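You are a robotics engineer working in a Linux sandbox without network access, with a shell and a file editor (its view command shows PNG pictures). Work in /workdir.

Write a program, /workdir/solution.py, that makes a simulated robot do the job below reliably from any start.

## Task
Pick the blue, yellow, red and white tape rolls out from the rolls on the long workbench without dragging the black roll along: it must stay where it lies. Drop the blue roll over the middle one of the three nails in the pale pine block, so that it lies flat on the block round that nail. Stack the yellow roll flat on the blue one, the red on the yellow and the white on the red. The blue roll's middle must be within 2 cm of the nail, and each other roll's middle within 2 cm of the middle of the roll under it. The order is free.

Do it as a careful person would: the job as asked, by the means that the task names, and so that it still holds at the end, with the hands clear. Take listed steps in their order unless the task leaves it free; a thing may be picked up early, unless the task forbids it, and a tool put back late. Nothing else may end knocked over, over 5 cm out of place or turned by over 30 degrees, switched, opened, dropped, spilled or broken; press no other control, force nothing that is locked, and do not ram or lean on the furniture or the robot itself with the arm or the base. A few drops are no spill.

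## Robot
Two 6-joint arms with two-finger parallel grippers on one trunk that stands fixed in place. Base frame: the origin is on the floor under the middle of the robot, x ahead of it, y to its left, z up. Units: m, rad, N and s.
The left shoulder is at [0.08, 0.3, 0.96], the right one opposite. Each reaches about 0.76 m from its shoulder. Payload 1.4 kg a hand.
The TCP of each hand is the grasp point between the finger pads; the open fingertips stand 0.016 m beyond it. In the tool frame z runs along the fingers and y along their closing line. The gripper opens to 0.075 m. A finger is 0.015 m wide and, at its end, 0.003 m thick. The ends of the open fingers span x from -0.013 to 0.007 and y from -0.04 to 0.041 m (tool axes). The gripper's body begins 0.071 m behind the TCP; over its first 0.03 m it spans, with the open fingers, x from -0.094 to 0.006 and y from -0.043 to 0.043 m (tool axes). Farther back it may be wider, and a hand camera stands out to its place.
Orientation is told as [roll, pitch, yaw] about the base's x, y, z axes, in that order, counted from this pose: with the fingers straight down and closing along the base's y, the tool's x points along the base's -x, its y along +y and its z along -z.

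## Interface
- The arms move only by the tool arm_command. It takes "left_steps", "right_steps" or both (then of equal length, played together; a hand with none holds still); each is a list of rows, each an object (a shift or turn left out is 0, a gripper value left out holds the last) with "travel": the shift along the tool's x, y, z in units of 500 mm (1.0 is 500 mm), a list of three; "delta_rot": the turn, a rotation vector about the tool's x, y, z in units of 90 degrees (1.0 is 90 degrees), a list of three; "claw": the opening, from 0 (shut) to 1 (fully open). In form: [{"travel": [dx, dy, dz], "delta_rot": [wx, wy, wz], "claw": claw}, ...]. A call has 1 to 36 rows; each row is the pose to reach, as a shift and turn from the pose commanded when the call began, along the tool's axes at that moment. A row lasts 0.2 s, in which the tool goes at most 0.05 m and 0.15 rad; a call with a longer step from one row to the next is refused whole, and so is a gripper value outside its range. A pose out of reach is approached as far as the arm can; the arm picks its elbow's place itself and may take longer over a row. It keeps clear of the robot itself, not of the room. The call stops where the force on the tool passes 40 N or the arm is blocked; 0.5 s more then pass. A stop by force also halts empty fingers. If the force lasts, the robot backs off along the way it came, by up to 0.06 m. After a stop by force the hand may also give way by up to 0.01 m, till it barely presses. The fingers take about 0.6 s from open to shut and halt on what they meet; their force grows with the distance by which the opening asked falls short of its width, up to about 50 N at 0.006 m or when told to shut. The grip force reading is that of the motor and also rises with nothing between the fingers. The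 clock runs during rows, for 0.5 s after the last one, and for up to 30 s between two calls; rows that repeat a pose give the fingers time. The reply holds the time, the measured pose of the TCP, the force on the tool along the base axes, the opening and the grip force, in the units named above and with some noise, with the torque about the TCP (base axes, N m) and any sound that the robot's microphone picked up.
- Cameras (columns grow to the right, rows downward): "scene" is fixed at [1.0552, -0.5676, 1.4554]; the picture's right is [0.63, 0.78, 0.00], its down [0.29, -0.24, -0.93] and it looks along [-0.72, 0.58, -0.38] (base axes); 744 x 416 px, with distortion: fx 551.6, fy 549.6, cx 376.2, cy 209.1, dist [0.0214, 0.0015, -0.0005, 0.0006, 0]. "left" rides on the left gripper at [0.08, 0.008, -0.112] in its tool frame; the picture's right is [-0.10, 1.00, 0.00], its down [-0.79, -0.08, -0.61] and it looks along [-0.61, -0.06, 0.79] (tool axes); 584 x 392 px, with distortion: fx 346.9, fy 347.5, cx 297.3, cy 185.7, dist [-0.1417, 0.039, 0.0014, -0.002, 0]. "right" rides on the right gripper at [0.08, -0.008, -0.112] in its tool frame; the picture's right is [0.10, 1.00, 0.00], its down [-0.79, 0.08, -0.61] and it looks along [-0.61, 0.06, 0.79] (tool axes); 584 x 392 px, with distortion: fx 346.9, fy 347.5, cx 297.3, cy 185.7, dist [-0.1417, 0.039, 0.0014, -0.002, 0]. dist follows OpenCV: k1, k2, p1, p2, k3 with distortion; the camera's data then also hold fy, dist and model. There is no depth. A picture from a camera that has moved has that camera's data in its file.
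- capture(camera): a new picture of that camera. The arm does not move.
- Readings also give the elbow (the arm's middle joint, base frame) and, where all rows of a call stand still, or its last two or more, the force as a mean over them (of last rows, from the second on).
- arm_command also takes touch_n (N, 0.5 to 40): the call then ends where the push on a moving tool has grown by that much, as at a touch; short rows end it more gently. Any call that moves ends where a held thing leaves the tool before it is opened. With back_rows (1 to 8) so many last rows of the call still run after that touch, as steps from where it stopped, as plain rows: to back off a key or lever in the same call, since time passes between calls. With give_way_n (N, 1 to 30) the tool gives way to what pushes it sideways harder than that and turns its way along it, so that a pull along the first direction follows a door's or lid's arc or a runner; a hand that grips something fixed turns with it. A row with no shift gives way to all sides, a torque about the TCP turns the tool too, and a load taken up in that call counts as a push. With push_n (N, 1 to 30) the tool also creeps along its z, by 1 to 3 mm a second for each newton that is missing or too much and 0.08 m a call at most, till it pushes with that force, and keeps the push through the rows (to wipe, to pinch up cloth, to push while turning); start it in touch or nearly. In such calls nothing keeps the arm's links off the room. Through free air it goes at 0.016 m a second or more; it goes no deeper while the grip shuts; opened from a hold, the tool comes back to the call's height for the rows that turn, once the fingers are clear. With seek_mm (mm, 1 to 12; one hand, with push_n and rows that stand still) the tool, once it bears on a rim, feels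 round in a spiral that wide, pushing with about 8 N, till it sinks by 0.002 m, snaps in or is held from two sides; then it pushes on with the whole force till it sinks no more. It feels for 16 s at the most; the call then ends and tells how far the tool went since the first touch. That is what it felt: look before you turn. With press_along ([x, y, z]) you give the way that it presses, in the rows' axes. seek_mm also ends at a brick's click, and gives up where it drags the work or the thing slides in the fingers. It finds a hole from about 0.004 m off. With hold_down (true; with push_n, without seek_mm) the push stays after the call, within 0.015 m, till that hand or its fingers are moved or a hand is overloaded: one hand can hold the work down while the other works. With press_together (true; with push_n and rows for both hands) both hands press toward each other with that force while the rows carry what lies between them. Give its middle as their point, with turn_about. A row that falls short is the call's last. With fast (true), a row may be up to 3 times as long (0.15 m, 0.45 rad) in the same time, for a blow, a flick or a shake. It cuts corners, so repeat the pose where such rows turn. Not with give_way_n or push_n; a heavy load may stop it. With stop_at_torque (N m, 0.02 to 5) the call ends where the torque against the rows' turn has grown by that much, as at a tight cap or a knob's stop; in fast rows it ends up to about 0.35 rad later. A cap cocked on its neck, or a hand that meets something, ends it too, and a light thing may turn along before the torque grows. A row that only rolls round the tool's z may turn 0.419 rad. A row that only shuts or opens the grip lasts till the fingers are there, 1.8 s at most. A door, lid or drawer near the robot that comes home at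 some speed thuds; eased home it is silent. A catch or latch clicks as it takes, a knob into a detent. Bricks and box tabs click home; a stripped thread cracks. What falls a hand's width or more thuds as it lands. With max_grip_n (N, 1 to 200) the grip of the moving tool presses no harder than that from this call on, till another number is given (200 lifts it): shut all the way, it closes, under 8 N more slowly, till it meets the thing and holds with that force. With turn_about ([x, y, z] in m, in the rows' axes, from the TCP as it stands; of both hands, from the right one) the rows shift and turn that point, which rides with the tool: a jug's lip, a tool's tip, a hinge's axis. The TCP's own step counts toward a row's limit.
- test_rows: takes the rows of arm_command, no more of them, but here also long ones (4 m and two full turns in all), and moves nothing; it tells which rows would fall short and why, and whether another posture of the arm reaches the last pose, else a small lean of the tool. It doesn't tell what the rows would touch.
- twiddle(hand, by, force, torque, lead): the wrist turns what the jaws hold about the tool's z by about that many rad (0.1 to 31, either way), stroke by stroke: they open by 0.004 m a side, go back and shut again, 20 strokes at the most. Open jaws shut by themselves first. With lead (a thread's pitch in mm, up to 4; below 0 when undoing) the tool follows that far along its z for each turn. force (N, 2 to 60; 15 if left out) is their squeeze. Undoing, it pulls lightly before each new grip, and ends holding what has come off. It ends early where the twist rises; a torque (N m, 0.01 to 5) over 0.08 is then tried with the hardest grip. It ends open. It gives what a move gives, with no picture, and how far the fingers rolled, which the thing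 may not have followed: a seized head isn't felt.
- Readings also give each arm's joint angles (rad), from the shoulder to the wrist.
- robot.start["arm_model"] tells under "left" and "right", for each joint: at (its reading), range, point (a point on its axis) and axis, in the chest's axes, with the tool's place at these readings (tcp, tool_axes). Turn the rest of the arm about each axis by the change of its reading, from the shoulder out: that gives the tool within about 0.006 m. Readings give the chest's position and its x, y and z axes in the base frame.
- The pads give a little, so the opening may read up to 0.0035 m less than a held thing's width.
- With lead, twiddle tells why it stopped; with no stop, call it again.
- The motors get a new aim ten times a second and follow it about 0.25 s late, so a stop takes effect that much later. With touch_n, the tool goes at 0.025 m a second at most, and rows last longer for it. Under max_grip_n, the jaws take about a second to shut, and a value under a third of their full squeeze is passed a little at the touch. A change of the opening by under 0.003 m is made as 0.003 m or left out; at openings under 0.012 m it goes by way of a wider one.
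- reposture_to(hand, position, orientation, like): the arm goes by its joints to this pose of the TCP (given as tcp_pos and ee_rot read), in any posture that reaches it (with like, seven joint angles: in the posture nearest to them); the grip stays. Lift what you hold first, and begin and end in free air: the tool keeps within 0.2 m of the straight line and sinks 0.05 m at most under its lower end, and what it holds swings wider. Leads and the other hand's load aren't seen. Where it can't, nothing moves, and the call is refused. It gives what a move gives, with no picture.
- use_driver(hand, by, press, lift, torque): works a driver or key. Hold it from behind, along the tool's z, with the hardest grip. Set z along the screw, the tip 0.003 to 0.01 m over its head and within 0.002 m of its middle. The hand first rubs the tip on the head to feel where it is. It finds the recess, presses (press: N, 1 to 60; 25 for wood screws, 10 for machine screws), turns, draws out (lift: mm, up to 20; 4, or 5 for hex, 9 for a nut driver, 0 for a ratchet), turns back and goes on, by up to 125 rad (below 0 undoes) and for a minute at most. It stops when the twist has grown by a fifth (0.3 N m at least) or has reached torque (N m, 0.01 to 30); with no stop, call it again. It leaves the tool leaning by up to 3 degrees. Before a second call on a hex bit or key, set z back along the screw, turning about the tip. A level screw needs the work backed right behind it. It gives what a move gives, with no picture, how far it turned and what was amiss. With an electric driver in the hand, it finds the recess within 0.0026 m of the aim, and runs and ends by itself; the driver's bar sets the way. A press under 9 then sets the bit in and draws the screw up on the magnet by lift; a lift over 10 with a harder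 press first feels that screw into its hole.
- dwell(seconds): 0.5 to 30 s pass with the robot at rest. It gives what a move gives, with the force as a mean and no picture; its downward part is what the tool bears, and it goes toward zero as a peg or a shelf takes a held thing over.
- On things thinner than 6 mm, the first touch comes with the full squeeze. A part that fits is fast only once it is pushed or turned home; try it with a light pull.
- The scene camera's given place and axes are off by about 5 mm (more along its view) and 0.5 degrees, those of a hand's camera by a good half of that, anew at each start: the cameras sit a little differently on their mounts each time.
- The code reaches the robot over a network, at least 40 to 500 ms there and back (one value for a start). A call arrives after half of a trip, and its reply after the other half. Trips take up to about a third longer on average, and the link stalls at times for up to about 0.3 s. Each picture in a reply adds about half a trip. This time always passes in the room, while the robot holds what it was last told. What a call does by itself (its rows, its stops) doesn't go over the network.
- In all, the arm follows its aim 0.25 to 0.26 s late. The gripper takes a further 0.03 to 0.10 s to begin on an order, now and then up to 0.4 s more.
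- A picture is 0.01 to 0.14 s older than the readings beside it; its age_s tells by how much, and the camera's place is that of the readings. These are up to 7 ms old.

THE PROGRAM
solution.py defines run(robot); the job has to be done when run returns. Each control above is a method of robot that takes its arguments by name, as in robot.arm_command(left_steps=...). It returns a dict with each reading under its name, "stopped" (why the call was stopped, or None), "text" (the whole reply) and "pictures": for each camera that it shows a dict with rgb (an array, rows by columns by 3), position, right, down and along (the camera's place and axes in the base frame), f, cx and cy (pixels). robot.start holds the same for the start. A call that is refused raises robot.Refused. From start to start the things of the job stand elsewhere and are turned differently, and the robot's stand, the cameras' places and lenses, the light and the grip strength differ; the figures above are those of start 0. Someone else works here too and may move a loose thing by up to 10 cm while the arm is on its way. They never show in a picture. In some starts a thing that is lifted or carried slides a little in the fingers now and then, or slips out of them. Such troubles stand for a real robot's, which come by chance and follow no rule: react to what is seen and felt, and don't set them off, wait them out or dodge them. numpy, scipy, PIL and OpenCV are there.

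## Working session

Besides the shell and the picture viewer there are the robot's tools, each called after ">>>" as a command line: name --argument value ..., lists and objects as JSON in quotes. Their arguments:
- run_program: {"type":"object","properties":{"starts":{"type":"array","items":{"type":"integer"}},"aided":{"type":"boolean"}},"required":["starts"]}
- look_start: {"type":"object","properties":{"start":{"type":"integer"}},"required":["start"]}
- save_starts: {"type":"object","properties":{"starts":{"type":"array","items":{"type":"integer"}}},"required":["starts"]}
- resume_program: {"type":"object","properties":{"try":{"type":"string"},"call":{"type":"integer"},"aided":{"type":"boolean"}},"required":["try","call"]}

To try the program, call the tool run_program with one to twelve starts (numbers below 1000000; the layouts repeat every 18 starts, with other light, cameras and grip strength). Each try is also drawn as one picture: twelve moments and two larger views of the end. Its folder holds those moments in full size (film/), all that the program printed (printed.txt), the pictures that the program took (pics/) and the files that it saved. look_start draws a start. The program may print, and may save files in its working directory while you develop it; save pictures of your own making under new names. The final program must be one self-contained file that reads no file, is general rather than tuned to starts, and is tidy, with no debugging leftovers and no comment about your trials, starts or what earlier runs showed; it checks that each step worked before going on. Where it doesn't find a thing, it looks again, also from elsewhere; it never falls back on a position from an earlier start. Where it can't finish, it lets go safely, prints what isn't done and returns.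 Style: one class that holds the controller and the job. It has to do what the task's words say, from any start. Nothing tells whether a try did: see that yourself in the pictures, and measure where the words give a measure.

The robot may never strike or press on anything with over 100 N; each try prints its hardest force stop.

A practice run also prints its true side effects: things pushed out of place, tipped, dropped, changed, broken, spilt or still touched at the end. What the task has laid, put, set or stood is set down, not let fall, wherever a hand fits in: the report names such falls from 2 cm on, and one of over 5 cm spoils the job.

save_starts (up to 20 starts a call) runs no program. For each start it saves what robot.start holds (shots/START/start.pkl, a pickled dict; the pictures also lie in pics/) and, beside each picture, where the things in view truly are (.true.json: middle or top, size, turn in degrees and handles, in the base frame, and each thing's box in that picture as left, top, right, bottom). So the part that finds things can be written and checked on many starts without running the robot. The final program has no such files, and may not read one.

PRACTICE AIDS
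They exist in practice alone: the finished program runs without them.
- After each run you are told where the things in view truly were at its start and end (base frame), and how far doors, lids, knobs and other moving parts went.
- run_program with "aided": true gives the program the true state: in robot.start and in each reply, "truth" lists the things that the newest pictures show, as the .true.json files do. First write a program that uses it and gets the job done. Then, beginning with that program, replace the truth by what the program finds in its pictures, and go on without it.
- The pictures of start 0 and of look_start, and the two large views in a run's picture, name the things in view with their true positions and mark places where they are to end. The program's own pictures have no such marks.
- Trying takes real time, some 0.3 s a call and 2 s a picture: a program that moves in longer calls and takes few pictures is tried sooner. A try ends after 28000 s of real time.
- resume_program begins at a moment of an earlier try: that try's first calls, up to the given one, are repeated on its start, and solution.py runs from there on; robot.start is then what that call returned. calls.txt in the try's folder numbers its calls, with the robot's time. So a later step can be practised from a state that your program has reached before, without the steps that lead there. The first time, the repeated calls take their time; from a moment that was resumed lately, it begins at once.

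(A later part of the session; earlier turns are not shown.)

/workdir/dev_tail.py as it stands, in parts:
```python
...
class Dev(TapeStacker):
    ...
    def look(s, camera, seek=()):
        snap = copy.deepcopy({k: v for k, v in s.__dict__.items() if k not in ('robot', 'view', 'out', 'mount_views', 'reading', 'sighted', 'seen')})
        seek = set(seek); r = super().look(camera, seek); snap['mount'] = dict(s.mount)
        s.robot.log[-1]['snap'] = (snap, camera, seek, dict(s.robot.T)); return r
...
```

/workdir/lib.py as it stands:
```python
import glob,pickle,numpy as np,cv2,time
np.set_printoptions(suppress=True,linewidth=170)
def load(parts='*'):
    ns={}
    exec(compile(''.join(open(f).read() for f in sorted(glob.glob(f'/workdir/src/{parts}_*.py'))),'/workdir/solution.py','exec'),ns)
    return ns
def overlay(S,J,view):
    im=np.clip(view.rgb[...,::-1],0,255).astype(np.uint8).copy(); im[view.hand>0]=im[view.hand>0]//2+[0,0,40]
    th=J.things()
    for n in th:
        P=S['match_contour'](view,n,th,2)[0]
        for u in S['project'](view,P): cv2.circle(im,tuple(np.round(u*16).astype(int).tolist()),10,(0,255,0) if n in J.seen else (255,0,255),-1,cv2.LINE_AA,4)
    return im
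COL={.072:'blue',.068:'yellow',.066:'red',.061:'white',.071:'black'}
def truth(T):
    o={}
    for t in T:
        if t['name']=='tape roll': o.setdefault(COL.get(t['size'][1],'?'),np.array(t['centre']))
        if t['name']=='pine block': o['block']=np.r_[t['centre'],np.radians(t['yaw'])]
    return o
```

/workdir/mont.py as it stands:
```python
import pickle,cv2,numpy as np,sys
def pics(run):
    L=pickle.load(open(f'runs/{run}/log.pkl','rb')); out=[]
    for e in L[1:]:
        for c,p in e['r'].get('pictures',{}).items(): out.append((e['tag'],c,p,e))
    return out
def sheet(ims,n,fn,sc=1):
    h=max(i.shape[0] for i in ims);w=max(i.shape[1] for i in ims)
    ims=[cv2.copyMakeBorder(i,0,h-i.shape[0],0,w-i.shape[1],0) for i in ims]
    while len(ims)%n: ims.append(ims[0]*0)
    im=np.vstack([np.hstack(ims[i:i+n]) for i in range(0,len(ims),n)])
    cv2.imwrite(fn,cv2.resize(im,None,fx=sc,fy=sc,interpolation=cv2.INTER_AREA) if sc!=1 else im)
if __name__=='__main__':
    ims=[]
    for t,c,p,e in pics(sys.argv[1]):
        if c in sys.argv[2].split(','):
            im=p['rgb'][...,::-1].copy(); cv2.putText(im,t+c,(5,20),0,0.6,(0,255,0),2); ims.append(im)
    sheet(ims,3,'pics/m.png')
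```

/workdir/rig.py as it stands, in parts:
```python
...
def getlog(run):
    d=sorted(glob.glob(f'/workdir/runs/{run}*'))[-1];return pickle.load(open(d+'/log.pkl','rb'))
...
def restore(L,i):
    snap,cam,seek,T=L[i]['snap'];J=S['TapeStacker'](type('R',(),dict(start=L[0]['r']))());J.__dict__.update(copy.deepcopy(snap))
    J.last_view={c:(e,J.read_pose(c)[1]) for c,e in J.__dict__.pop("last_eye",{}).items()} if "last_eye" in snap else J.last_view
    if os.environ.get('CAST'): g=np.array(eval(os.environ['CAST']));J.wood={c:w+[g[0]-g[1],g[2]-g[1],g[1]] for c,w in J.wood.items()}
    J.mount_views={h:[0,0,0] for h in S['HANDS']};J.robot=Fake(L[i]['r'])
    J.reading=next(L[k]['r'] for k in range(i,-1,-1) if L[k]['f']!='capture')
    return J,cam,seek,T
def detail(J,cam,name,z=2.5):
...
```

>>> run_program --starts '[554,523,505,510,516,519]' --aided true

```text
start 554: the program ran to its end; ended at 192 s after 169 calls; force stops 0; side effects: none; picture: runs/023_start554/film.png
truly, at the start (base frame, m): tape roll middle [0.56, 0.238, 0.977], turned -180.0 degrees; pine block middle [0.554, 0.028, 0.96], turned -33.0 degrees; tape roll middle [0.555, 0.23, 0.958], turned 180.0 degrees; tape roll middle [0.604, 0.215, 0.939], turned -180.0 degrees; tape roll middle [0.549, 0.205, 0.939], turned -180.0 degrees; tape roll middle [0.57, 0.28, 0.939], turned -180.0 degrees; first started nail middle [0.495, 0.066, 0.995], slid to 0.0 (shut 0.0, open 0.023); second started nail middle [0.554, 0.028, 0.995], slid to 0.0 (shut 0.0, open 0.023); hex key middle [0.683, -0.286, 0.706], turned -92.0 degrees; hex key middle [0.683, -0.165, 0.706], turned -89.0 degrees; hex key drawer middle [0.699, -0.26, 0.72], slid to 0.0 (shut 0.0, open 0.296);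 third started nail middle [0.613, -0.01, 0.995], slid to 0.0 (shut 0.0, open 0.023); flat file middle [0.737, 0.4, 0.943], turned -89.0 degrees
truly, at the end (base frame, m): tape roll middle [0.554, 0.024, 0.999], turned 158.0 degrees; pine block middle [0.554, 0.028, 0.96], turned -33.0 degrees; tape roll middle [0.551, 0.023, 1.018], turned 121.0 degrees; tape roll middle [0.552, 0.02, 1.037], turned -177.0 degrees; tape roll middle [0.552, 0.019, 1.056], turned 121.0 degrees; tape roll middle [0.57, 0.28, 0.939], turned -180.0 degrees; first started nail middle [0.495, 0.066, 0.995], slid to 0.0 (shut 0.0, open 0.023); third started nail middle [0.613, -0.01, 0.995], slid to 0.0 (shut 0.0, open 0.023); flat file middle [0.737, 0.4, 0.943], turned -89.0 degrees; flat screwdriver middle [0.792, 0.405, 0.943], turned -91.0 degrees
truly, parts that move: first started nail slides from 0 (shut) to 23 (open) mm: 0 at the start, 0 to 0 on the way, 0 at the end; second started nail slides from 0 (shut) to 23 (open) mm: 0 at the start, 0 to 0 on the way, 0 at the end; hex key drawer slides from 0 (shut) to 296 (open) mm: 0 at the start, 0 to 0 on the way, 0 at the end; third started nail slides from 0 (shut) to 23 (open) mm: 0 at the start, 0 to 0 on the way, 0 at the end; second slotted screw turns from 0 (shut) to 720 (open) degrees: 0 at the start, 0 to 0 on the way, 0 at the end
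INJECT tilt blue -0.3
Setback: the blue roll, as it is held now, can't be laid down that way
INJECT tilt yellow 0.2
INJECT tilt red -0.24
Setback: the red roll, as it is held now, can't be laid down that way
INJECT tilt white -0.15
Setback: the white roll, as it is held now, can't be laid down that way
Done: the four rolls are stacked round the middle nail.
calls 170 cpu 19

start 523: the program ran to its end; ended at 178 s after 145 calls; force stops 0; side effects: none; picture: runs/023_start523/film.png
truly, at the start (base frame, m): tape roll middle [0.56, 0.188, 0.977], turned -180.0 degrees; pine block middle [0.56, -0.012, 0.96], turned -177.0 degrees; tape roll middle [0.555, 0.18, 0.958], turned 180.0 degrees; tape roll middle [0.604, 0.165, 0.939], turned -180.0 degrees; tape roll middle [0.549, 0.155, 0.939], turned -180.0 degrees; tape roll middle [0.57, 0.23, 0.939], turned -180.0 degrees; third started nail middle [0.49, -0.016, 0.995], slid to 0.0 (shut 0.0, open 0.023); second started nail middle [0.56, -0.012, 0.995], slid to 0.0 (shut 0.0, open 0.023); hex key middle [0.683, -0.336, 0.706], turned -92.0 degrees; hex key middle [0.683, -0.215, 0.706], turned -89.0 degrees; hex key drawer middle [0.699, -0.31, 0.72], slid to 0.0 (shut 0.0, open 0.296); flat file middle [0.737, 0.35, 0.943], turned -89.0 degrees
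truly, at the end (base frame, m): tape roll middle [0.563, -0.013, 0.999], turned 161.0 degrees; pine block middle [0.56, -0.012, 0.96], turned -177.0 degrees; tape roll middle [0.565, -0.012, 1.018], turned -154.0 degrees; tape roll middle [0.563, -0.01, 1.037], turned 179.0 degrees; tape roll middle [0.566, -0.013, 1.056], turned 120.0 degrees; tape roll middle [0.57, 0.23, 0.939], turned -180.0 degrees; third started nail middle [0.49, -0.016, 0.995], slid to 0.0 (shut 0.0, open 0.023); flat file middle [0.737, 0.35, 0.943], turned -89.0 degrees; first started nail middle [0.63, -0.008, 0.995], slid to 0.0 (shut 0.0, open 0.023); flat screwdriver middle [0.792, 0.355, 0.943], turned -91.0 degrees
truly, parts that move: third started nail slides from 0 (shut) to 23 (open) mm: 0 at the start, 0 to 0 on the way, 0 at the end; second started nail slides from 0 (shut) to 23 (open) mm: 0 at the start, 0 to 0 on the way, 0 at the end; hex key drawer slides from 0 (shut) to 296 (open) mm: 0 at the start, 0 to 0 on the way, 0 at the end; first started nail slides from 0 (shut) to 23 (open) mm: 0 at the start, 0 to 0 on the way, 0 at the end; second slotted screw turns from 0 (shut) to 720 (open) degrees: 0 at the start, 0 to 0 on the way, 0 at the end; first slotted screw turns from 0 (shut) to 720 (open) degrees: 0 at the start, 0 to 0 on the way, 0 at the end
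INJECT tilt blue 0.2
INJECT tilt yellow -0.15
Setback: the yellow roll, as it is held now, can't be laid down that way
INJECT tilt red -0.2
Setback: the red roll, as it is held now, can't be laid down that way
INJECT tilt white 0.2
Done: the four rolls are stacked round the middle nail.
calls 146 cpu 21

start 505: the program ran to its end; ended at 253 s after 211 calls; force stops 0; side effects: none; picture: runs/023_start505/film.png
truly, at the start (base frame, m): tape roll middle [0.56, 0.188, 0.977], turned -180.0 degrees; pine block middle [0.56, -0.012, 0.96], turned -177.0 degrees; tape roll middle [0.555, 0.18, 0.958], turned 180.0 degrees; tape roll middle [0.604, 0.165, 0.939], turned -180.0 degrees; tape roll middle [0.549, 0.155, 0.939], turned -180.0 degrees; tape roll middle [0.57, 0.23, 0.939], turned -180.0 degrees; third started nail middle [0.49, -0.016, 0.995], slid to 0.0 (shut 0.0, open 0.023); second started nail middle [0.56, -0.012, 0.995], slid to 0.0 (shut 0.0, open 0.023); hex key middle [0.683, -0.336, 0.706], turned -92.0 degrees; hex key middle [0.683, -0.215, 0.706], turned -89.0 degrees; hex key drawer middle [0.699, -0.31, 0.72], slid to 0.0 (shut 0.0, open 0.296); flat file middle [0.737, 0.35, 0.943], turned -89.0 degrees
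truly, at the end (base frame, m): tape roll middle [0.566, -0.016, 0.999], turned 161.0 degrees; pine block middle [0.56, -0.013, 0.96], turned -177.0 degrees; tape roll middle [0.566, -0.017, 1.018], turned -154.0 degrees; tape roll middle [0.563, -0.017, 1.037], turned 172.0 degrees; tape roll middle [0.562, -0.018, 1.056], turned 107.0 degrees; tape roll middle [0.57, 0.23, 0.939], turned 180.0 degrees; third started nail middle [0.49, -0.016, 0.995], slid to 0.0 (shut 0.0, open 0.023); flat file middle [0.737, 0.35, 0.943], turned -89.0 degrees; first started nail middle [0.63, -0.009, 0.995], slid to 0.0 (shut 0.0, open 0.023); flat screwdriver middle [0.792, 0.355, 0.943], turned -91.0 degrees
truly, parts that move: third started nail slides from 0 (shut) to 23 (open) mm: 0 at the start, 0 to 0 on the way, 0 at the end; second started nail slides from 0 (shut) to 23 (open) mm: 0 at the start, 0 to 0 on the way, 0 at the end; hex key drawer slides from 0 (shut) to 296 (open) mm: 0 at the start, 0 to 0 on the way, 0 at the end; first started nail slides from 0 (shut) to 23 (open) mm: 0 at the start, 0 to 0 on the way, 0 at the end; second slotted screw turns from 0 (shut) to 720 (open) degrees: 0 at the start, 0 to 0 on the way, 0 at the end; first slotted screw turns from 0 (shut) to 720 (open) degrees: 0 at the start, 0 to 0 on the way, 0 at the end
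INJECT tilt blue -0.3
Setback: the blue roll, as it is held now, can't be laid down that way
INJECT tilt yellow -0.15
Setback: the yellow roll, as it is held now, can't be laid down that way
INJECT tilt red -0.24
Setback: the red roll, as it is held now, can't be laid down that way
INJECT tilt white -0.3
Setback: the white roll, as it is held now, can't be laid down that way
Done: the four rolls are stacked round the middle nail.
calls 212 cpu 32

start 510: the program ran to its end; ended at 208 s after 161 calls; force stops 0; side effects: none; picture: runs/023_start510/film.png
truly, at the start (base frame, m): tape roll middle [0.56, 0.138, 0.977], turned -180.0 degrees; pine block middle [0.561, -0.061, 0.96], turned -9.0 degrees; tape roll middle [0.555, 0.13, 0.958], turned 180.0 degrees; tape roll middle [0.604, 0.115, 0.939], turned -180.0 degrees; tape roll middle [0.549, 0.105, 0.939], turned -180.0 degrees; tape roll middle [0.57, 0.18, 0.939], turned -180.0 degrees; first started nail middle [0.492, -0.05, 0.995], slid to 0.0 (shut 0.0, open 0.023); second started nail middle [0.561, -0.061, 0.995], slid to 0.0 (shut 0.0, open 0.023); hex key middle [0.683, -0.265, 0.706], turned -89.0 degrees; third started nail middle [0.63, -0.072, 0.995], slid to 0.0 (shut 0.0, open 0.023); hex key drawer middle [0.699, -0.36, 0.72], slid to 0.0 (shut 0.0, open 0.296); flat file middle [0.737, 0.3, 0.943], turned -89.0 degrees
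truly, at the end (base frame, m): tape roll middle [0.563, -0.062, 0.999], turned 173.0 degrees; pine block middle [0.561, -0.061, 0.96], turned -9.0 degrees; tape roll middle [0.563, -0.063, 1.018], turned 175.0 degrees; tape roll middle [0.566, -0.066, 1.037], turned 175.0 degrees; tape roll middle [0.568, -0.065, 1.056], turned 173.0 degrees; tape roll middle [0.57, 0.18, 0.939], turned 180.0 degrees; first started nail middle [0.492, -0.05, 0.995], slid to 0.0 (shut 0.0, open 0.023); third started nail middle [0.63, -0.072, 0.995], slid to 0.0 (shut 0.0, open 0.023); flat file middle [0.737, 0.3, 0.943], turned -89.0 degrees; flat screwdriver middle [0.792, 0.305, 0.943], turned -91.0 degrees
truly, parts that move: first started nail slides from 0 (shut) to 23 (open) mm: 0 at the start, 0 to 0 on the way, 0 at the end; second started nail slides from 0 (shut) to 23 (open) mm: 0 at the start, 0 to 0 on the way, 0 at the end; third started nail slides from 0 (shut) to 23 (open) mm: 0 at the start, 0 to 0 on the way, 0 at the end; hex key drawer slides from 0 (shut) to 296 (open) mm: 0 at the start, 0 to 0 on the way, 0 at the end; second slotted screw turns from 0 (shut) to 720 (open) degrees: 0 at the start, 0 to 0 on the way, 0 at the end
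INJECT tilt blue -0.2
Setback: the blue roll, as it is held now, can't be laid down that way
INJECT tilt yellow -0.0
INJECT tilt red -0.3
Setback: the red roll, as it is held now, can't be laid down that way
INJECT tilt white -0.08000000000000002
Done: the four rolls are stacked round the middle nail.
calls 162 cpu 21

start 516: the program ran to its end; ended at 294 s after 205 calls; force stops 0; side effects: none; picture: runs/023_start516/film.png
truly, at the start (base frame, m): tape roll middle [0.56, 0.088, 0.977], turned -180.0 degrees; pine block middle [0.562, -0.111, 0.96], turned 119.0 degrees; tape roll middle [0.555, 0.08, 0.958], turned 180.0 degrees; tape roll middle [0.604, 0.065, 0.939], turned -180.0 degrees; tape roll middle [0.549, 0.055, 0.939], turned -180.0 degrees; tape roll middle [0.57, 0.13, 0.939], turned -180.0 degrees; first started nail middle [0.596, -0.172, 0.995], slid to 0.0 (shut 0.0, open 0.023); second started nail middle [0.562, -0.111, 0.995], slid to 0.0 (shut 0.0, open 0.023); third started nail middle [0.528, -0.05, 0.995], slid to 0.0 (shut 0.0, open 0.023); bench vice spindle handle middle [0.332, 0.695, 0.966], turned to -0.0 degrees (shut 0.0, open 4320.0); hex key middle [0.683, -0.315, 0.706], turned -89.0 degrees; hex key middle [0.683, -0.436, 0.706], turned -92.0 degrees; hex key drawer middle [0.699, -0.41, 0.72], slid to 0.0 (shut 0.0, open 0.296); flat file middle [0.737, 0.25, 0.943], turned -89.0 degrees
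truly, at the end (base frame, m): tape roll middle [0.564, -0.114, 0.999], turned 170.0 degrees; pine block middle [0.562, -0.111, 0.96], turned 119.0 degrees; tape roll middle [0.563, -0.116, 1.018], turned 171.0 degrees; tape roll middle [0.566, -0.12, 1.037], turned 172.0 degrees; tape roll middle [0.569, -0.118, 1.056], turned -133.0 degrees; first started nail middle [0.596, -0.172, 0.995], slid to 0.0 (shut 0.0, open 0.023); third started nail middle [0.528, -0.05, 0.995], slid to 0.0 (shut 0.0, open 0.023); tape roll middle [0.57, 0.13, 0.939], turned -180.0 degrees; flat file middle [0.737, 0.25, 0.943], turned -89.0 degrees; bench vice moving jaw middle [0.47, 0.695, 1.025], slid to -0.0 (shut 0.0, open 0.072); bench vice spindle handle middle [0.332, 0.695, 0.966], turned to -0.0 degrees (shut 0.0, open 4320.0)
truly, parts that move: first started nail slides from 0 (shut) to 23 (open) mm: 0 at the start, 0 to 0 on the way, 0 at the end; second started nail slides from 0 (shut) to 23 (open) mm: 0 at the start, 0 to 0 on the way, 0 at the end; third started nail slides from 0 (shut) to 23 (open) mm: 0 at the start, 0 to 0 on the way, 0 at the end; bench vice spindle handle turns from 0 (shut) to 4320 (open) degrees: -0 at the start, -0 to -0 on the way, -0 at the end; hex key drawer slides from 0 (shut) to 296 (open) mm: 0 at the start, 0 to 0 on the way, 0 at the end; bench vice moving jaw slides from 0 (shut) to 72 (open) mm: -0 at the start, -0 to -0 on the way, -0 at the end; bench vice swivel body turns from -45 (shut) to 45 (open) degrees: 0 at the start, 0 to 0 on the way, 0 at the end; second slotted screw turns from 0 (shut) to 720 (open) degrees: 0 at the start, 0 to 0 on the way, 0 at the end
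INJECT tilt blue -0.0
INJECT tilt yellow -0.0
INJECT tilt red 0.2
Setback: the red roll doesn't sit in the fingers as it did
Setback: the red roll doesn't sit in the fingers as it did
Setback: the red roll doesn't sit in the fingers as it did
INJECT tilt white -0.12
Setback: the white roll, as it is held now, can't be laid down that way
Done: the four rolls are stacked round the middle nail.
calls 206 cpu 25

start 519: the program ran to its end; ended at 283 s after 188 calls; force stops 0; side effects: none; picture: runs/023_start519/film.png
truly, at the start (base frame, m): tape roll middle [0.56, 0.138, 0.977], turned -180.0 degrees; pine block middle [0.563, -0.063, 0.96], turned -51.0 degrees; tape roll middle [0.555, 0.13, 0.958], turned 180.0 degrees; tape roll middle [0.604, 0.115, 0.939], turned -180.0 degrees; tape roll middle [0.549, 0.105, 0.939], turned -180.0 degrees; tape roll middle [0.57, 0.18, 0.939], turned -180.0 degrees; second started nail middle [0.563, -0.063, 0.995], slid to 0.0 (shut 0.0, open 0.023); third started nail middle [0.607, -0.118, 0.995], slid to 0.0 (shut 0.0, open 0.023); first started nail middle [0.519, -0.008, 0.995], slid to 0.0 (shut 0.0, open 0.023); hex key middle [0.683, -0.265, 0.706], turned -89.0 degrees; hex key middle [0.683, -0.386, 0.706], turned -92.0 degrees; hex key drawer middle [0.699, -0.36, 0.72], slid to 0.0 (shut 0.0, open 0.296); flat file middle [0.737, 0.3, 0.943], turned -89.0 degrees
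truly, at the end (base frame, m): tape roll middle [0.562, -0.06, 0.999], turned 169.0 degrees; pine block middle [0.563, -0.063, 0.96], turned -51.0 degrees; tape roll middle [0.561, -0.059, 1.018], turned 172.0 degrees; tape roll middle [0.564, -0.063, 1.037], turned 175.0 degrees; tape roll middle [0.565, -0.063, 1.056], turned -127.0 degrees; tape roll middle [0.57, 0.18, 0.939], turned 180.0 degrees; third started nail middle [0.607, -0.118, 0.995], slid to 0.0 (shut 0.0, open 0.023); first started nail middle [0.519, -0.008, 0.995], slid to 0.0 (shut 0.0, open 0.023); flat file middle [0.737, 0.3, 0.943], turned -89.0 degrees
truly, parts that move: second started nail slides from 0 (shut) to 23 (open) mm: 0 at the start, 0 to 0 on the way, 0 at the end; third started nail slides from 0 (shut) to 23 (open) mm: 0 at the start, 0 to 0 on the way, 0 at the end; first started nail slides from 0 (shut) to 23 (open) mm: 0 at the start, 0 to 0 on the way, 0 at the end; hex key drawer slides from 0 (shut) to 296 (open) mm: 0 at the start, 0 to 0 on the way, 0 at the end; second slotted screw turns from 0 (shut) to 720 (open) degrees: 0 at the start, 0 to 0 on the way, 0 at the end
INJECT tilt blue -0.2
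Setback: the blue roll, as it is held now, can't be laid down that way
INJECT tilt yellow -0.06
INJECT tilt red -0.3
Setback: the red roll, as it is held now, can't be laid down that way
INJECT tilt white -0.12
Done: the four rolls are stacked round the middle nail.
calls 189 cpu 23
```

```bash
cd /workdir; n=$(grep -n "INJECT tilt" runs/023_start505/notes.txt|head -1|cut -d: -f1); sed -n "$((n+18)),$((n+62))p" runs/023_start505/notes.txt | grep -v "   err" | cut -c1-170; echo; n=$(grep -n "SETBACK" runs/023_start516/notes.txt|head -1|cut -d: -f1); sed -n "$((n-10)),$((n+40))p" runs/023_start516/notes.txt | grep -v "   err"| cut -c1-170
```

```text
[25] look l blu:u100/100/91 bla:u100/69/79 whi:u100/52/87 yel:u100/45/93 blo:u100/33/46,e64/33/46
[25] miss [-0.   0.5  0.3]
[26]   cmd l 2 t44 lag [-0.8 -0.7  2.6] F [ 4. -2.  1.] op 0.0691 6.6 tcp [0.558  0.1951 0.9926] 
[27]   cmd l 1 t45 lag [-0.9 -1.1  2.5] F [0. 0. 1.] op 0.0691 55.8 tcp [0.5579 0.1947 0.9925] 
[28]   cmd l 4 t47 lag [-2.4  0.   0.8] F [-7.  1. -4.] op 0.0691 55.6 tcp [0.5564 0.1958 1.0138] 
[29] look l blu:u100/100/89 yel:u100/70/91 bla:u100/56/74 whi:u100/34/89 blo:u100/44/50,e72/44/50
[29]    held [ 4.2  0.1 15.3] tilt [0.  0.3] true [   0.559    0.189    0.999 -180.       0.   ]
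[29] put ease 0.94 tip 0.00 None
[29] travel left 13 room 0.024 slack 0.012
[30]   cmd l 12 t50 lag [-2.2  2.4 -6. ] F [ 6. -4.  4.] op 0.0691 55.7 tcp [ 0.5542 -0.0001  1.0476] 
[31] scene 1.87 1.87 [-1.  2. -2.  0.] [-1.  2. -2.  0.]
[32] look l blu:u100/100/32,e57/100/25,s100/100/88 blo:u100/37/43,e63/37/43
[32]    held [ 4.   0.1 15.3] tilt [ -8.5 -13.4] true [  0.56   -0.008   1.031 162.     16.   ]
[32] SETBACK the blue roll, as it is held now, can't be laid down that way
[33]   cmd l 2 t53 lag [-2.5  1.9 -6.3] F [ 2. -1.  0.] op 0.0691 55.9 tcp [0.5564 0.005  1.0446] 
[34]   cmd l 2 t54 lag [-1.4  1.7 -1.6] F [-4.  3. -4.] op 0.0691 55.6 tcp [0.5537 0.0071 1.0653] 
[34] put ease 1.00 tip 0.00 [0.56185448 0.19424154 0.97761087 0.         0.        ]
[34] travel left 11 room 0.025 slack 0.014
[35]   cmd l 10 t57 lag [-1.1 -2.5  3.4] F [ 3. -0.  2.] op 0.0691 55.7 tcp [0.5561 0.1927 1.0202] 
[36] scene 1.90 1.90 [0. 0. 0. 0.] [0. 0. 0. 0.]
[37] look l blu:u100/100/89 yel:u100/62/92 bla:u100/44/76 whi:u100/32/89 blo:u100/47/59
[37]    held [ 4.1  0.1 15.5] tilt [ 0.1 -0. ] true [   0.557    0.18     1.007 -180.       0.   ]
[38]   cmd l 1 t59 lag [-1.7 -1.9 -6.1] F [ 8. -2.  3.] op 0.0691 55.7 tcp [0.5558 0.1959 1.0054] 
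[39] look l blu:u100/100/90 yel:u100/60/91 bla:u100/58/76 whi:u100/51/89 blo:u100/39/52,e69/39/52
[39]    held [ 4.1  0.1 15.4] tilt [0.6 1.3] true [   0.557    0.188    0.99  -179.       1.   ]
[40]   cmd l 1 t60 lag [-1.8 -1.3 -7.4] F [ 6. -3.  2.] op 0.0691 55.8 tcp [0.5573 0.1958 0.9985] 
[41] look l blu:u100/100/90 bla:u100/58/78 whi:u100/51/90 yel:u100/50/95 blo:u100/38/51,e68/38/52
[41]    held [ 4.2  0.1 15.3] tilt [0.4 0.3] true [   0.56     0.188    0.984 -179.       0.   ]
[41] gap [ 0.3 -0.3 -5.6]
[42]   cmd l 1 t62 lag [-1.  -1.2 -6.5] F [12. -3.  4.] op 0.0688 56.1 tcp [0.5579 0.1956 0.9943] 
[42] gap [-0.5 -0.4 -1.5]
[43]   cmd l 2 t63 lag [-0.8 -1.2 -5.6] F [ 6. -2.  2.] op 0.0749 0.0 tcp [0.5581 0.1956 0.9952] 
[44]   cmd l 8 t65 lag [  0.3  -2.2 -10.7] F [-6.  2. -6.] op 0.0749 0.1 tcp [0.528  0.2012 1.0462] 
[45] look l blu:u100/100/91 bla:u100/48/80 yel:u100/43/93 whi:u100/37/93 blo:u100/54/54,e106/54/54
[45] plan blue left [ 53. -12.] None 0.98 0.0
[45] travel left 5 room 0.046 slack 0.031
[46]   cmd l 4 t67 lag [ 3.1 -0.  -1.4] F [3. 0. 1.] op 0.0749 0.0 tcp [0.4911 0.2111 1.0421] 
[47] scene 1.87 1.88 [ 1. -0.  1.  0.] [-2.  4. -3. 15.]

[95]   cmd l 4 t138 lag [ -2.   -0.6 -10.9] F [ 2. -1. -4.] op 0.0564 59.9 tcp [0.5525 0.2118 0.9604] 
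[96] look l red:u100/27/72
[96]    held [8.7 0.3 1.8] tilt [0.5 1.5] true [   0.543    0.216    0.949 -162.       2.   ]
[96] put ease 0.92 tip 0.00 None
[96] travel left 20 room 0.019 slack 0.018
[97]   cmd l 19 t143 lag [-0.7  3.6  0.8] F [-9.  9. -4.] op 0.0564 60.1 tcp [ 0.5694 -0.1201  1.0634] 
[98] look l red!:u100/100/36,e75/100/37,s84/100/39 yel:u100/100/87 blu:u100/26/98
[98]    held [8.7 0.3 1.8] tilt [ 0.2 -0.2] true [  0.563  -0.107   1.049 170.     12.   ]
[98] SETBACK the red roll doesn't sit in the fingers as it did
[99]   cmd l 2 t145 lag [-0.9  3.4  0.9] F [-6.  6. -5.] op 0.0564 59.8 tcp [ 0.5708 -0.1129  1.0592] 
[100]   cmd l 2 t146 lag [-0.1  3.4  0.5] F [-11.   9.  -6.] op 0.0564 59.7 tcp [ 0.5674 -0.1095  1.0734] 
[100] put ease 0.71 tip 0.00 None
[100] travel left 2 room 1.000 slack 0.014
[101]   cmd l 1 t147 lag [-0.6  4.8 -0. ] F [ 5. -4.  3.] op 0.0564 59.6 tcp [ 0.5703 -0.1174  1.0627] 
[102] look l red!:u100/100/37,e79/100/37,s82/100/39 yel:u100/100/89
[102]    held [8.7 0.3 1.8] tilt [0.4 0. ] true [  0.562  -0.112   1.053 170.     12.   ]
[102] SETBACK the red roll doesn't sit in the fingers as it did
[103]   cmd l 2 t149 lag [-0.4  4.1  0.5] F [1. 0. 1.] op 0.0562 59.8 tcp [ 0.5699 -0.1184  1.0631] 
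[104]   cmd l 2 t150 lag [0.5 3.1 1.3] F [-12.  10.  -7.] op 0.0562 59.8 tcp [ 0.5668 -0.1161  1.0788] 
[104] put ease 0.68 tip 0.00 None
[104] travel left 2 room 1.000 slack 0.011
[105]   cmd l 1 t151 lag [-0.2  3.6  3.8] F [-0.  0.  0.] op 0.0562 59.3 tcp [ 0.5705 -0.1189  1.0665] 
[106] look l red!:u100/100/38,e76/100/35,s77/100/40 yel:u100/100/87
[106]    held [8.7 0.3 1.8] tilt [ 0.3 -0.3] true [  0.563  -0.113   1.057 170.     12.   ]
[106] SETBACK the red roll doesn't sit in the fingers as it did
[107]   cmd l 2 t153 lag [-0.3  3.6  3.7] F [ 1. -1.  2.] op 0.0562 59.8 tcp [ 0.5702 -0.1189  1.0665] 
[108]   cmd l 2 t155 lag [ 0.7  2.7 -7.3] F [-7.  5. -5.] op 0.0562 60.1 tcp [ 0.567  -0.1163  1.0701] 
[108] put ease 0.56 tip 0.00 [0.55465474 0.21106962 0.94048794 0.         0.        ]
[108] travel left 20 room 0.023 slack 0.012
[109]   cmd l 19 t160 lag [-1.7 -0.2  0.9] F [-0. -1.  2.] op 0.0562 59.2 tcp [0.5552 0.2102 0.9739] 
[110] look l red!:u100/100/39,e67/100/37,s74/100/38 bla:u100/100/84 whi:u100/55/66,e51/55/67
[110]    held [8.7 0.3 1.8] tilt [-0.1 -0.6] true [   0.543    0.207    0.971 -161.      12.   ]
[111]   cmd l 1 t161 lag [-1.8  0.6  4.3] F [ 1. -1.  3.] op 0.0562 59.3 tcp [0.5553 0.2115 0.9746] 
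[112] look l red!:u100/100/38,e72/100/38,s84/100/40 bla:u100/100/89 whi:u100/50/77
[112]    held [8.7 0.3 1.8] tilt [-0.3 -1.1] true [   0.544    0.216    0.966 -161.      12.   ]
[113]   cmd l 4 t164 lag [-1.2  0.2  4.5] F [-0. -0.  3.] op 0.0562 59.3 tcp [0.5576 0.2099 0.9562] 
[114] look l red!:u100/100/38,e78/100/35,s79/100/41 bla:u100/100/81 whi:u100/53/70
[114]    held [8.7 0.3 1.8] tilt [-0.2  0. ] true [   0.546    0.216    0.947 -161.      12.   ]
[114] gap [-1.9 -1.5 -7.1]
[115]   cmd l 1 t165 lag [0.8 0.1 8.2] F [0. 1. 4.] op 0.0562 59.6 tcp [0.5609 0.2117 0.9549] 
[115] gap [-4.  -1.3 -5.9]
[116]   cmd l 1 t166 lag [ 3.8 -0.2 12.7] F [2. 1. 4.] op 0.0562 59.6 tcp [0.5612 0.2105 0.9545] 
[116] gap [-4.3 -0.1 -5.4]
[117]   cmd l 1 t167 lag [ 6.7 -0.5 17.3] F [ 3. -0.  3.] op 0.0562 58.8 tcp [0.5612 0.2101 0.9542] 
```

```bash
cd /workdir; grep -n "plan red" runs/023_start516/notes.txt; cat > t_h.py <<'E'
from rig import *
L=getlog(sys.argv[1]);ims=[]
for i in map(int,sys.argv[2].split(',')):
    J,cam,seek,T=restore(L,i);J.look(cam,seek);n=J.held.name
    print(i,J.seen,[(x[0],x[1],x[2],np.round(x[3],3),x[4]) for x in J.sighted[n]],T.get(n))
    ims.append(detail(J,cam,n,1.5))
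cv2.imwrite('pics/m.png',np.hstack(ims))
E
python3 t_h.py 023_start516 96,98,110; sed -n '/def search_tilted_roll/,/^def /p;/def match_contour/,/^def /p;/def contour_profiles/,/^def /p' src/b_vision.py
```

```text
115:[59] plan red left [ 42. -24.] [0.55290486 0.20951378 0.9395     0.         0.        ] 0.93 0.28
163:[84] plan red left [ 63. -10.] None 0.57 0.19
241:[123] plan red left [ 63. -10.] None 0.57 0.22
96 {'red'} [('u', 1, np.float64(0.27), array([0.553, 0.212, 0.95 , 0.006, 0.026]), np.float64(0.7189877483118438))] [   0.543    0.216    0.949 -162.       2.   ]
98 {'yellow', 'blue'} [('u', 1, np.float64(1.0), array([ 0.568, -0.119,  1.055, -0.   , -0.003]), np.float64(0.36262813511662473)), ('e', np.float64(0.75), np.float64(1.0), array([ 0.574, -0.125,  1.063, -0.   , -0.003]), np.float64(0.3698909962666295)), ('s', np.float64(0.84), np.float64(1.0), array([ 0.571, -0.122,  1.064, -0.126, -0.158]), np.float64(0.38779494015224597))] [  0.563  -0.107   1.049 170.     12.   ]
110 {'black', 'white'} [('u', 1, np.float64(1.0), array([0.553, 0.211, 0.965, 0.005, 0.006]), np.float64(0.38878027097420004)), ('e', np.float64(0.67), np.float64(1.0), array([0.558, 0.21 , 0.972, 0.005, 0.006]), np.float64(0.37066434926278363)), ('s', np.float64(0.74), np.float64(1.0), array([ 0.553,  0.212,  0.972, -0.03 , -0.191]), np.float64(0.37861714475246233))] [   0.543    0.207    0.971 -161.      12.   ]
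def search_tilted_roll(view, name, middles, axes, things):
    """Like search_roll, for the one best pose among these middles and axes."""
    scores = np.array([roll_scores(view, name, middles, axis, things)
                       - (middles[:, 2] < resting_height(name, axis) - 0.007) for axis in axes])
    found = [pair for i in scores.max(1).argsort()[-4:]
             for pair in search_roll(view, name, middles[[scores[i].argmax()]], axes[i], things)]
    return sorted(found, key=lambda pair: pair[1])[-1:]


def nail_scores(view, feet):
def contour_profiles(view, name, things, offsets, zoom):
    """The visible samples of a thing: points, image normals, weights, and their edge strength at each offset.

    The offsets count in pixels that are zoom times as large as the picture's.
    """
    thing = things[name]
    if name == "block":
        points, directions = block_edges(thing, view.eye)
        pins = (nail_feet(thing)[:, None] + np.outer(np.linspace(0.12, 0.8, 12), UP) * NAIL_H).reshape(-1, 3)
        is_pin = np.arange(len(points) + len(pins)) >= len(points)
        points, directions = np.r_[points, pins], np.r_[directions, np.tile(UP, (len(pins), 1))]
        pixels, normals = image_normals(view, points, directions)
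    else:
        points, directions, outward = roll_contour(name, thing, view.eye)
        pixels, normals = image_normals(view, points, directions)
        normals *= np.sign(((project(view, points + 1e-4 * outward) - pixels) * normals).sum(1))[:, None]
    margin = normals * (min(offsets[-1], 9) * zoom + 1)
    seen = in_sight(view, pixels + margin) & in_sight(view, pixels - margin) & ~hidden(points, view.eye, name, things)
    points, pixels, normals = points[seen], pixels[seen], normals[seen]

    def across(image, shift):
        return profiles(image, pixels, normals, offsets * zoom + shift)

    step = np.linalg.norm(across(view.lab, 0.75 * zoom) - across(view.lab, -0.75 * zoom), axis=-1) / 8
    if name == "block":
        is_pin = is_pin[seen]
        width = 1.2 + view.f[0] * 0.0015 / np.linalg.norm(points - view.eye, axis=1, keepdims=True)
        core = sum(across(view.pale, s * width) for s in (-0.3, 0, 0.3)) / 3
        a, b = (across(view.pale, s * (width + 0.5)) for s in (-1, 1))
        step[is_pin] = np.maximum((a + b) / 2 - core - 0.3 * np.abs(a - b), 0)[is_pin] / 6
        return points, normals, np.where(is_pin, 1.5, 0.6), step
    own = view.colours[name]
    inner = np.maximum(own, view.colours["glare"]) if name == "yellow" else own
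    contrast = across(inner, -2.5 * zoom) - across(own, 2.5 * zoom)
    trust = 0.35 if name in ("white", "black") else 0.15
    return points, normals, np.ones(len(points)), step * np.clip(contrast + trust, 0.7 * trust, 0.8) / 0.8


def match_contour(view, name, things, reach, zoom):
def match_contour(view, name, things, reach, zoom):
    """The visible samples of a thing: points, image normals, the offsets at which the picture shows them, weights."""
    offsets = span(reach, 0.25)
    points, normals, weights, strength = contour_profiles(view, name, things, offsets, zoom)
    found, trust = best_offsets(strength, offsets, reach)
    return points, normals, found, weights * trust


def pixel_gradient(view, points, normals):
```

View /workdir/pics/m.png

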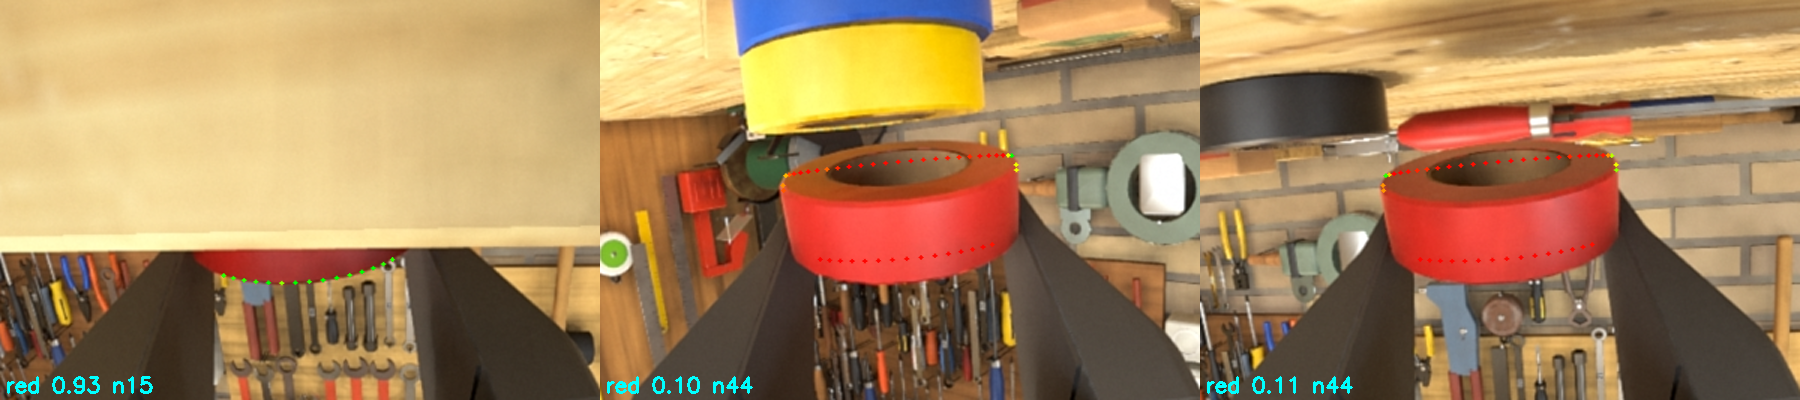

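```bash
cd /workdir; cat src/b_vision.py | sed -n 1,260p
```

```text
# ---------------------------------------------------------------------------------- pictures

def make_view(picture):
    u, _, vt = np.linalg.svd(np.c_[picture["right"], picture["down"], picture["along"]])
    rgb = cv2.GaussianBlur(np.asarray(picture["rgb"], np.float32), (0, 0), 0.7)
    lab = cv2.cvtColor(rgb / 255, cv2.COLOR_RGB2Lab)
    place = np.array(picture["position"], float)
    return SimpleNamespace(
        rgb=rgb, lab=lab, pale=0.5 * lab[..., 0] + lab[..., 2], size=np.array(rgb.shape[1::-1]),
        f=np.array([picture["f"], picture.get("fy", picture["f"])]), c=np.array([picture["cx"], picture["cy"]]),
        k=np.array(picture.get("dist", np.zeros(5))), read_axes=u @ vt, read_eye=place, axes=u @ vt, eye=place,
        hand=np.zeros(rgb.shape[:2], np.uint8), colours=None)


def project(view, points):
    q = (points - view.eye) @ view.axes
    depth = np.maximum(q[..., 2], 1e-3)
    x, y, k = q[..., 0] / depth, q[..., 1] / depth, view.k
    r = np.minimum(x * x + y * y, 3)
    gain = 1 + r * (k[0] + r * (k[1] + r * k[4]))
    return np.stack([x * gain + 2 * k[2] * x * y + k[3] * (r + 2 * x * x),
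                     y * gain + 2 * k[3] * x * y + k[2] * (r + 2 * y * y)], -1) * view.f + view.c


def sample(image, pixels):
    """Interpolated values of an image; zero outside it."""
    flat = np.clip(pixels, -9, 9999).reshape(-1, 2).astype(np.float32)
    rows = np.pad(flat, ((0, 512 - len(flat) % 512), (0, 0))).reshape(-1, 512, 2)
    values = cv2.remap(image, rows, None, cv2.INTER_LINEAR)
    return values.reshape(-1, *image.shape[2:])[:len(flat)].reshape(pixels.shape[:-1] + image.shape[2:])


def in_sight(view, pixels, border=2):
    return ((pixels > border) & (pixels < view.size - 1 - border)).all(-1) & (sample(view.hand, pixels) == 0)


def image_normals(view, points, directions):
    pixels = project(view, points)
    tangents = unit(project(view, points + 1e-4 * directions) - pixels)
    return pixels, tangents[..., ::-1] * [1, -1]


def profiles(image, pixels, normals, offsets):
    """Image values across an edge at each of its samples, averaged a little along it."""
    line = pixels[:, None] + normals[:, None] * offsets[..., None]
    side = normals[:, None, ::-1] * [1, -1]
    return (sample(image, line - side) + sample(image, line) + sample(image, line + side)) / 3


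def tints(view):
    """Each pixel's redness, blueness and lightness, on a log scale."""
    log = np.log(view.rgb + 12)
    return np.stack([log[..., 0] - log[..., 1], log[..., 2] - log[..., 1], log[..., 1]], -1)


def bench_tint(view):
    """The tint of the bench's wood in this view, and how many samples that rests on."""
    pixels = project(view, grid(np.arange(0.5, 0.85, 0.01), np.arange(-0.4, 0.5, 0.01), [BENCH_Z]))
    pixels = pixels[in_sight(view, pixels)]
    values, peaks = sample(tints(view), pixels), sample(view.rgb, pixels).max(-1)
    wooden = (np.abs(values - WOOD_TINT) < [0.4, 0.35, 1.5]).all(1)
    if not wooden.any():
        return WOOD_TINT, 0
    unclipped = wooden & (peaks <= max(250, np.percentile(peaks[wooden], 20)))
    return np.median(values[unclipped], 0), wooden.sum()


def colour_maps(view, wood):
    """How much each pixel looks like each roll, like wood or like glare, judged against the bench's own tint."""
    cast = wood - np.clip(wood, WOOD_TINT - WOOD_SPREAD, WOOD_TINT + WOOD_SPREAD)
    (red, blue, light), (wood_red, wood_blue, wood_light) = np.moveaxis(tints(view) - cast, -1, 0), wood - cast
    cool, wood_cool = blue - red, wood_blue - wood_red
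    maps = {"blue": ramp(cool, 0.08, 0.35) * ramp(blue, 0.05, 0.18),
            "red": ramp(red - wood_red, 0.25, 0.5) * ramp(blue + red, -0.1, 0.2),
            "yellow": ramp(wood_blue - blue - 1.5 * np.maximum(red - wood_red, 0), 0.08, 0.26)}
    plain = 1 - np.maximum.reduce(list(maps.values()))
    maps["white"] = plain * ramp(cool / wood_cool, 0.78, 0.5) * ramp(light - wood_light, -0.6, -0.3)
    maps["black"] = plain * ramp(light - wood_light, -0.5, -0.8) * ramp(cool / wood_cool, 1.2, 0.9)
    maps["glare"] = ramp(view.rgb[..., :2].min(-1), 240, 252)
    maps["wood"] = plain * ramp(cool / wood_cool, 0.45, 0.65) * ramp(red / wood_red, 0.2, 0.5)
    return {name: (m * (view.hand == 0)).astype(np.float32) for name, m in maps.items()}


# ---------------------------------------------------------------------------------- searching

def roll_scores(view, name, middles, axis, things):
    """How well a roll of this colour would explain the picture at each of the middles."""
    own = view.colours[name]
    cover = np.maximum.reduce([view.colours[other] for other in RADIUS if other != name] + [view.hand > 0])
    inside = np.where(own > 0.5, 2 * own - 1, (2 * own - 1) * (1 - cover)).astype(np.float32)
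    outer, bore, half, gap = RADIUS[name], BORE[name], ROLL_H / 2, 0.003

    to_eye = view.eye - middles
    height = to_eye @ axis
    front = unit(to_eye - np.outer(height, axis))
    frame = np.stack([front, np.cross(axis, front), np.outer(np.where(height < 0, -1, 1), axis)], 1)

    def circle(radius, degrees, levels):
        a = np.radians(degrees)
        return np.vstack([np.c_[radius * np.cos(a), radius * np.sin(a), np.full(len(a), z)] for z in levels])

    def placed(local):
        return middles[:, None] + local @ frame

    arc, whole = np.arange(-70, 71, 20), np.arange(0, 360, 22.5)
    surface = placed(np.r_[circle(outer, np.arange(-75, 76, 15), [-0.6 * half, 0, 0.6 * half]),
                           circle((outer + bore) / 2, whole, [half])])
    far_rim = np.where((np.abs(height) > half + gap)[:, None, None],
                       placed(circle(outer + gap, arc + 180, [half + gap])), placed(circle(outer, arc, [half + gap])))
    around = np.concatenate([far_rim, placed(circle(outer + gap, arc, [-half - gap])),
                             placed(circle(outer + 1.3 * gap, [-88, -80, 80, 88], [-0.5 * half, 0.5 * half]))], 1)
    hole = placed(circle(0.5 * bore, whole[::2], [half]))
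    votes = sample(inside, project(view, surface))
    for solid in {"bench", "block"} & set(things):
        votes[behind(surface, view.eye, solid, things[solid])] = 0
    steep = ramp((np.abs(height) - half) / np.linalg.norm(to_eye, axis=1), 0.12, 0.3)
    return (votes.mean(1) - 1.5 * sample(own, project(view, around)).mean(1)
            - 0.5 * steep * sample(own, project(view, hole)).mean(1))


def search_roll(view, name, middles, axis, things, count=1):
    """The best few of the middles for this roll, apart in the picture: each as a refined pose with its score."""
    pixels = project(view, middles)
    half = view.f[0] * RADIUS[name] / np.linalg.norm(middles - view.eye, axis=1) * 0.8
    table = cv2.integral(view.colours[name])
    (u0, v0), (u1, v1) = (np.clip(pixels + s * half[:, None] * [1, 0.6], 0, view.size).astype(int).T for s in (-1, 1))
    filled = (table[v1, u1] - table[v0, u1] - table[v1, u0] + table[v0, u0]) / (2.4 * half ** 2)
    likely = np.flatnonzero(filled > 0.1)
    likely = likely[::1 + len(likely) // 25000]
    likely = likely[np.argsort(-roll_scores(view, name, middles[likely], axis, things))]
    found = []
    while len(likely) and len(found) < count:
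        best = middles[likely[0]]
        for step in (0.003, 0.001):
            near = best + grid(*[span(2 * step, step)] * 3)
            scores = roll_scores(view, name, near, axis, things)
            best = near[scores > scores.max() - 0.015].mean(0)
        found.append((np.r_[best, tilt_of(axis)], scores.max()))
        likely = likely[np.linalg.norm(pixels[likely] - pixels[likely[0]], axis=1) > half[likely[0]]]
    return found


def search_tilted_roll(view, name, middles, axes, things):
    """Like search_roll, for the one best pose among these middles and axes."""
    scores = np.array([roll_scores(view, name, middles, axis, things)
                       - (middles[:, 2] < resting_height(name, axis) - 0.007) for axis in axes])
    found = [pair for i in scores.max(1).argsort()[-4:]
             for pair in search_roll(view, name, middles[[scores[i].argmax()]], axes[i], things)]
    return sorted(found, key=lambda pair: pair[1])[-1:]


def nail_scores(view, feet):
    """How much the picture shows a thin dull pin standing on each of the feet."""
    points = feet[..., None, :] + np.outer(np.linspace(0.2, 0.85, 5), UP) * NAIL_H
    pixels, normals = image_normals(view, points, UP)
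    width = 1.6 + view.f[0] * 0.002 / np.linalg.norm(points - view.eye, axis=-1)
    middle, a, b = (sample(view.pale, pixels + s * normals * width[..., None]) for s in (0, -1, 1))
    dip = (np.minimum(a, b) - middle) / (0.15 * np.maximum(np.minimum(a, b), 30))
    return (np.clip(dip, -0.3, 1) * in_sight(view, pixels, 6)).mean(-1)


def block_edges(block, eye):
    """Samples of the block's edges that face the eye, with their directions."""
    axes = turn(UP * block[3])
    facing = (eye - block[:3]) @ axes
    parts = [np.zeros((2, 0, 3))]
    for i, j, k in ((0, 1, 2), (1, 0, 2), (2, 0, 1)):
        for a, b in grid([-1, 1], [-1, 1]):
            if a * facing[j] > BLOCK[j] / 2 or b * facing[k] > BLOCK[k] / 2:
                middle = block[:3] + axes[:, j] * a * BLOCK[j] / 2 + axes[:, k] * b * BLOCK[k] / 2
                parts.append(along(middle + np.outer([-1, 1], axes[:, i]) * (BLOCK[i] / 2 - 0.003), 0.006))
    return np.vstack([p for p, _ in parts]), np.vstack([d for _, d in parts])


def edge_scores(view, points, directions):
    """How much the picture shows an edge through each point in its direction."""
    pixels, normals = image_normals(view, points, directions)
    steps = []
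    for way in (normals, normals[..., ::-1] * [1, -1]):
        change = sample(view.lab, pixels + 2 * way) - sample(view.lab, pixels - 2 * way)
        steps.append(np.linalg.norm(change, axis=-1))
    return np.clip((steps[0] - steps[1]) / 6, -1, 1) * in_sight(view, pixels, 4)


def block_score(view, block):
    return (nail_scores(view, nail_feet(block)).mean()
            + edge_scores(view, *block_edges(block, view.eye)).mean())


def search_block(view, guess, spread):
    """The block's best pose within the spread of the guess, and its score."""
    step = 0.002
    rim = int(NAIL_PITCH / step) + 1
    xs, ys, zs, yaws = (g + span(s, d) for g, s, d in zip(guess, spread, (step, step, 0.007, 0.035)))
    wide = [np.arange(-rim, len(a) + rim) * step + a[0] for a in (xs, ys)]
    shifts = np.round(NAIL_PITCH / step * np.c_[np.cos(yaws), np.sin(yaws)]).astype(int)
    chosen = [guess]
    for z in zs:
        nails = nail_scores(view, grid(*wide, [z + BLOCK[2] / 2])).reshape(len(wide[0]), -1).astype(np.float32)
        nails += cv2.dilate(nails, np.ones((2, 2), np.uint8))
        sums = np.array([sum(nails[rim + s * i:rim + s * i + len(xs), rim + s * j:rim + s * j + len(ys)]
                             for s in (-1, 0, 1)) for i, j in shifts])
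        for _ in range(min(40, 6 + sums.size // 4000)):
            k, i, j = np.unravel_index(sums.argmax(), sums.shape)
            chosen.append(np.array([xs[i], ys[j], z, yaws[k]]))
            sums[max(k - 2, 0):k + 3, max(i - 3, 0):i + 4, max(j - 3, 0):j + 4] = -9
    chosen.sort(key=lambda block: -block_score(view, block))
    return max((polish_block(view, block) for block in chosen[:3]), key=lambda found: found[1])


def polish_block(view, block):
    """Climbs from a rough pose of the block to the nearest best one."""
    ray = unit(block[:3] - view.eye)
    moves = np.r_[np.diag([1, 1, 1, 10]), [np.r_[ray * 1.5, 0]], [np.r_[unit(ray * [1, 1, 0]) * 1.5, 0]]]
    start, score = block, block_score(view, block)
    for step in (0.004, 0.002, 0.002, 0.001, 0.001):
        for move in np.r_[moves, -moves]:
            trial = block + step * move
            trial_score = block_score(view, trial) if abs(trial[2] - start[2]) < 0.008 else -1
            if trial_score > score:
                block, score = trial, trial_score
    return block, score


def search_bench_edge(view):
    """The bench's front edge as x at y = 0 and its slope, and the score of that line."""
    lines = grid(np.arange(0.38, 0.66, 0.002), span(0.12, 0.01))
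    ys = np.arange(-0.45, 0.45, 0.01)
    top = np.stack(np.broadcast_arrays(lines[:, :1] + lines[:, 1:] * ys, ys, BENCH_Z), -1)
    upper, lower = (project(view, top - UP * (BENCH_THICK + d)) for d in (-0.005, 0.005))
    seen = in_sight(view, upper) & in_sight(view, lower)
    ends = (sample(view.colours["wood"], upper) - sample(view.colours["wood"], lower)) * seen
    crease = edge_scores(view, top, np.array([0.0, 1.0, 0.0]))
    scores = (ends + 0.4 * crease).sum(1) / np.maximum(seen.sum(1), 25)
    return lines[scores.argmax()], scores.max()


# ---------------------------------------------------------------------------------- contour fitting

def roll_contour(name, roll, eye):
    """Samples of the roll's outline and bore as the eye sees them: points, directions, outward ways."""
    axis = roll_axis(roll)
    height = (eye - roll[:3]) @ axis
    axis, height = axis * np.sign(height + 1e-9), abs(height)
    flat = eye - roll[:3] - axis * height
    front = unit(flat)
    side = np.cross(axis, front)
    edge = np.arccos(min(RADIUS[name] / np.linalg.norm(flat), 0.9))
    near, far = np.linspace(-edge, edge, 27)[1:-1], np.linspace(edge, 2 * np.pi - edge, 27)[1:-1]
    half = ROLL_H / 2 - BEVEL
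    parts = []

    def rim(angles, radius, level, lean, bevel):
        radial = np.outer(np.cos(angles), front) + np.outer(np.sin(angles), side)
        points, directions = roll[:3] + radius * radial + level * axis, np.cross(axis, radial)
        outward = unit(np.cross(directions, points - eye))
        outward *= np.sign((outward * (radial * lean[0] + axis * lean[1])).sum(1))[:, None]
        parts.append((points + bevel * outward, directions, outward))
```

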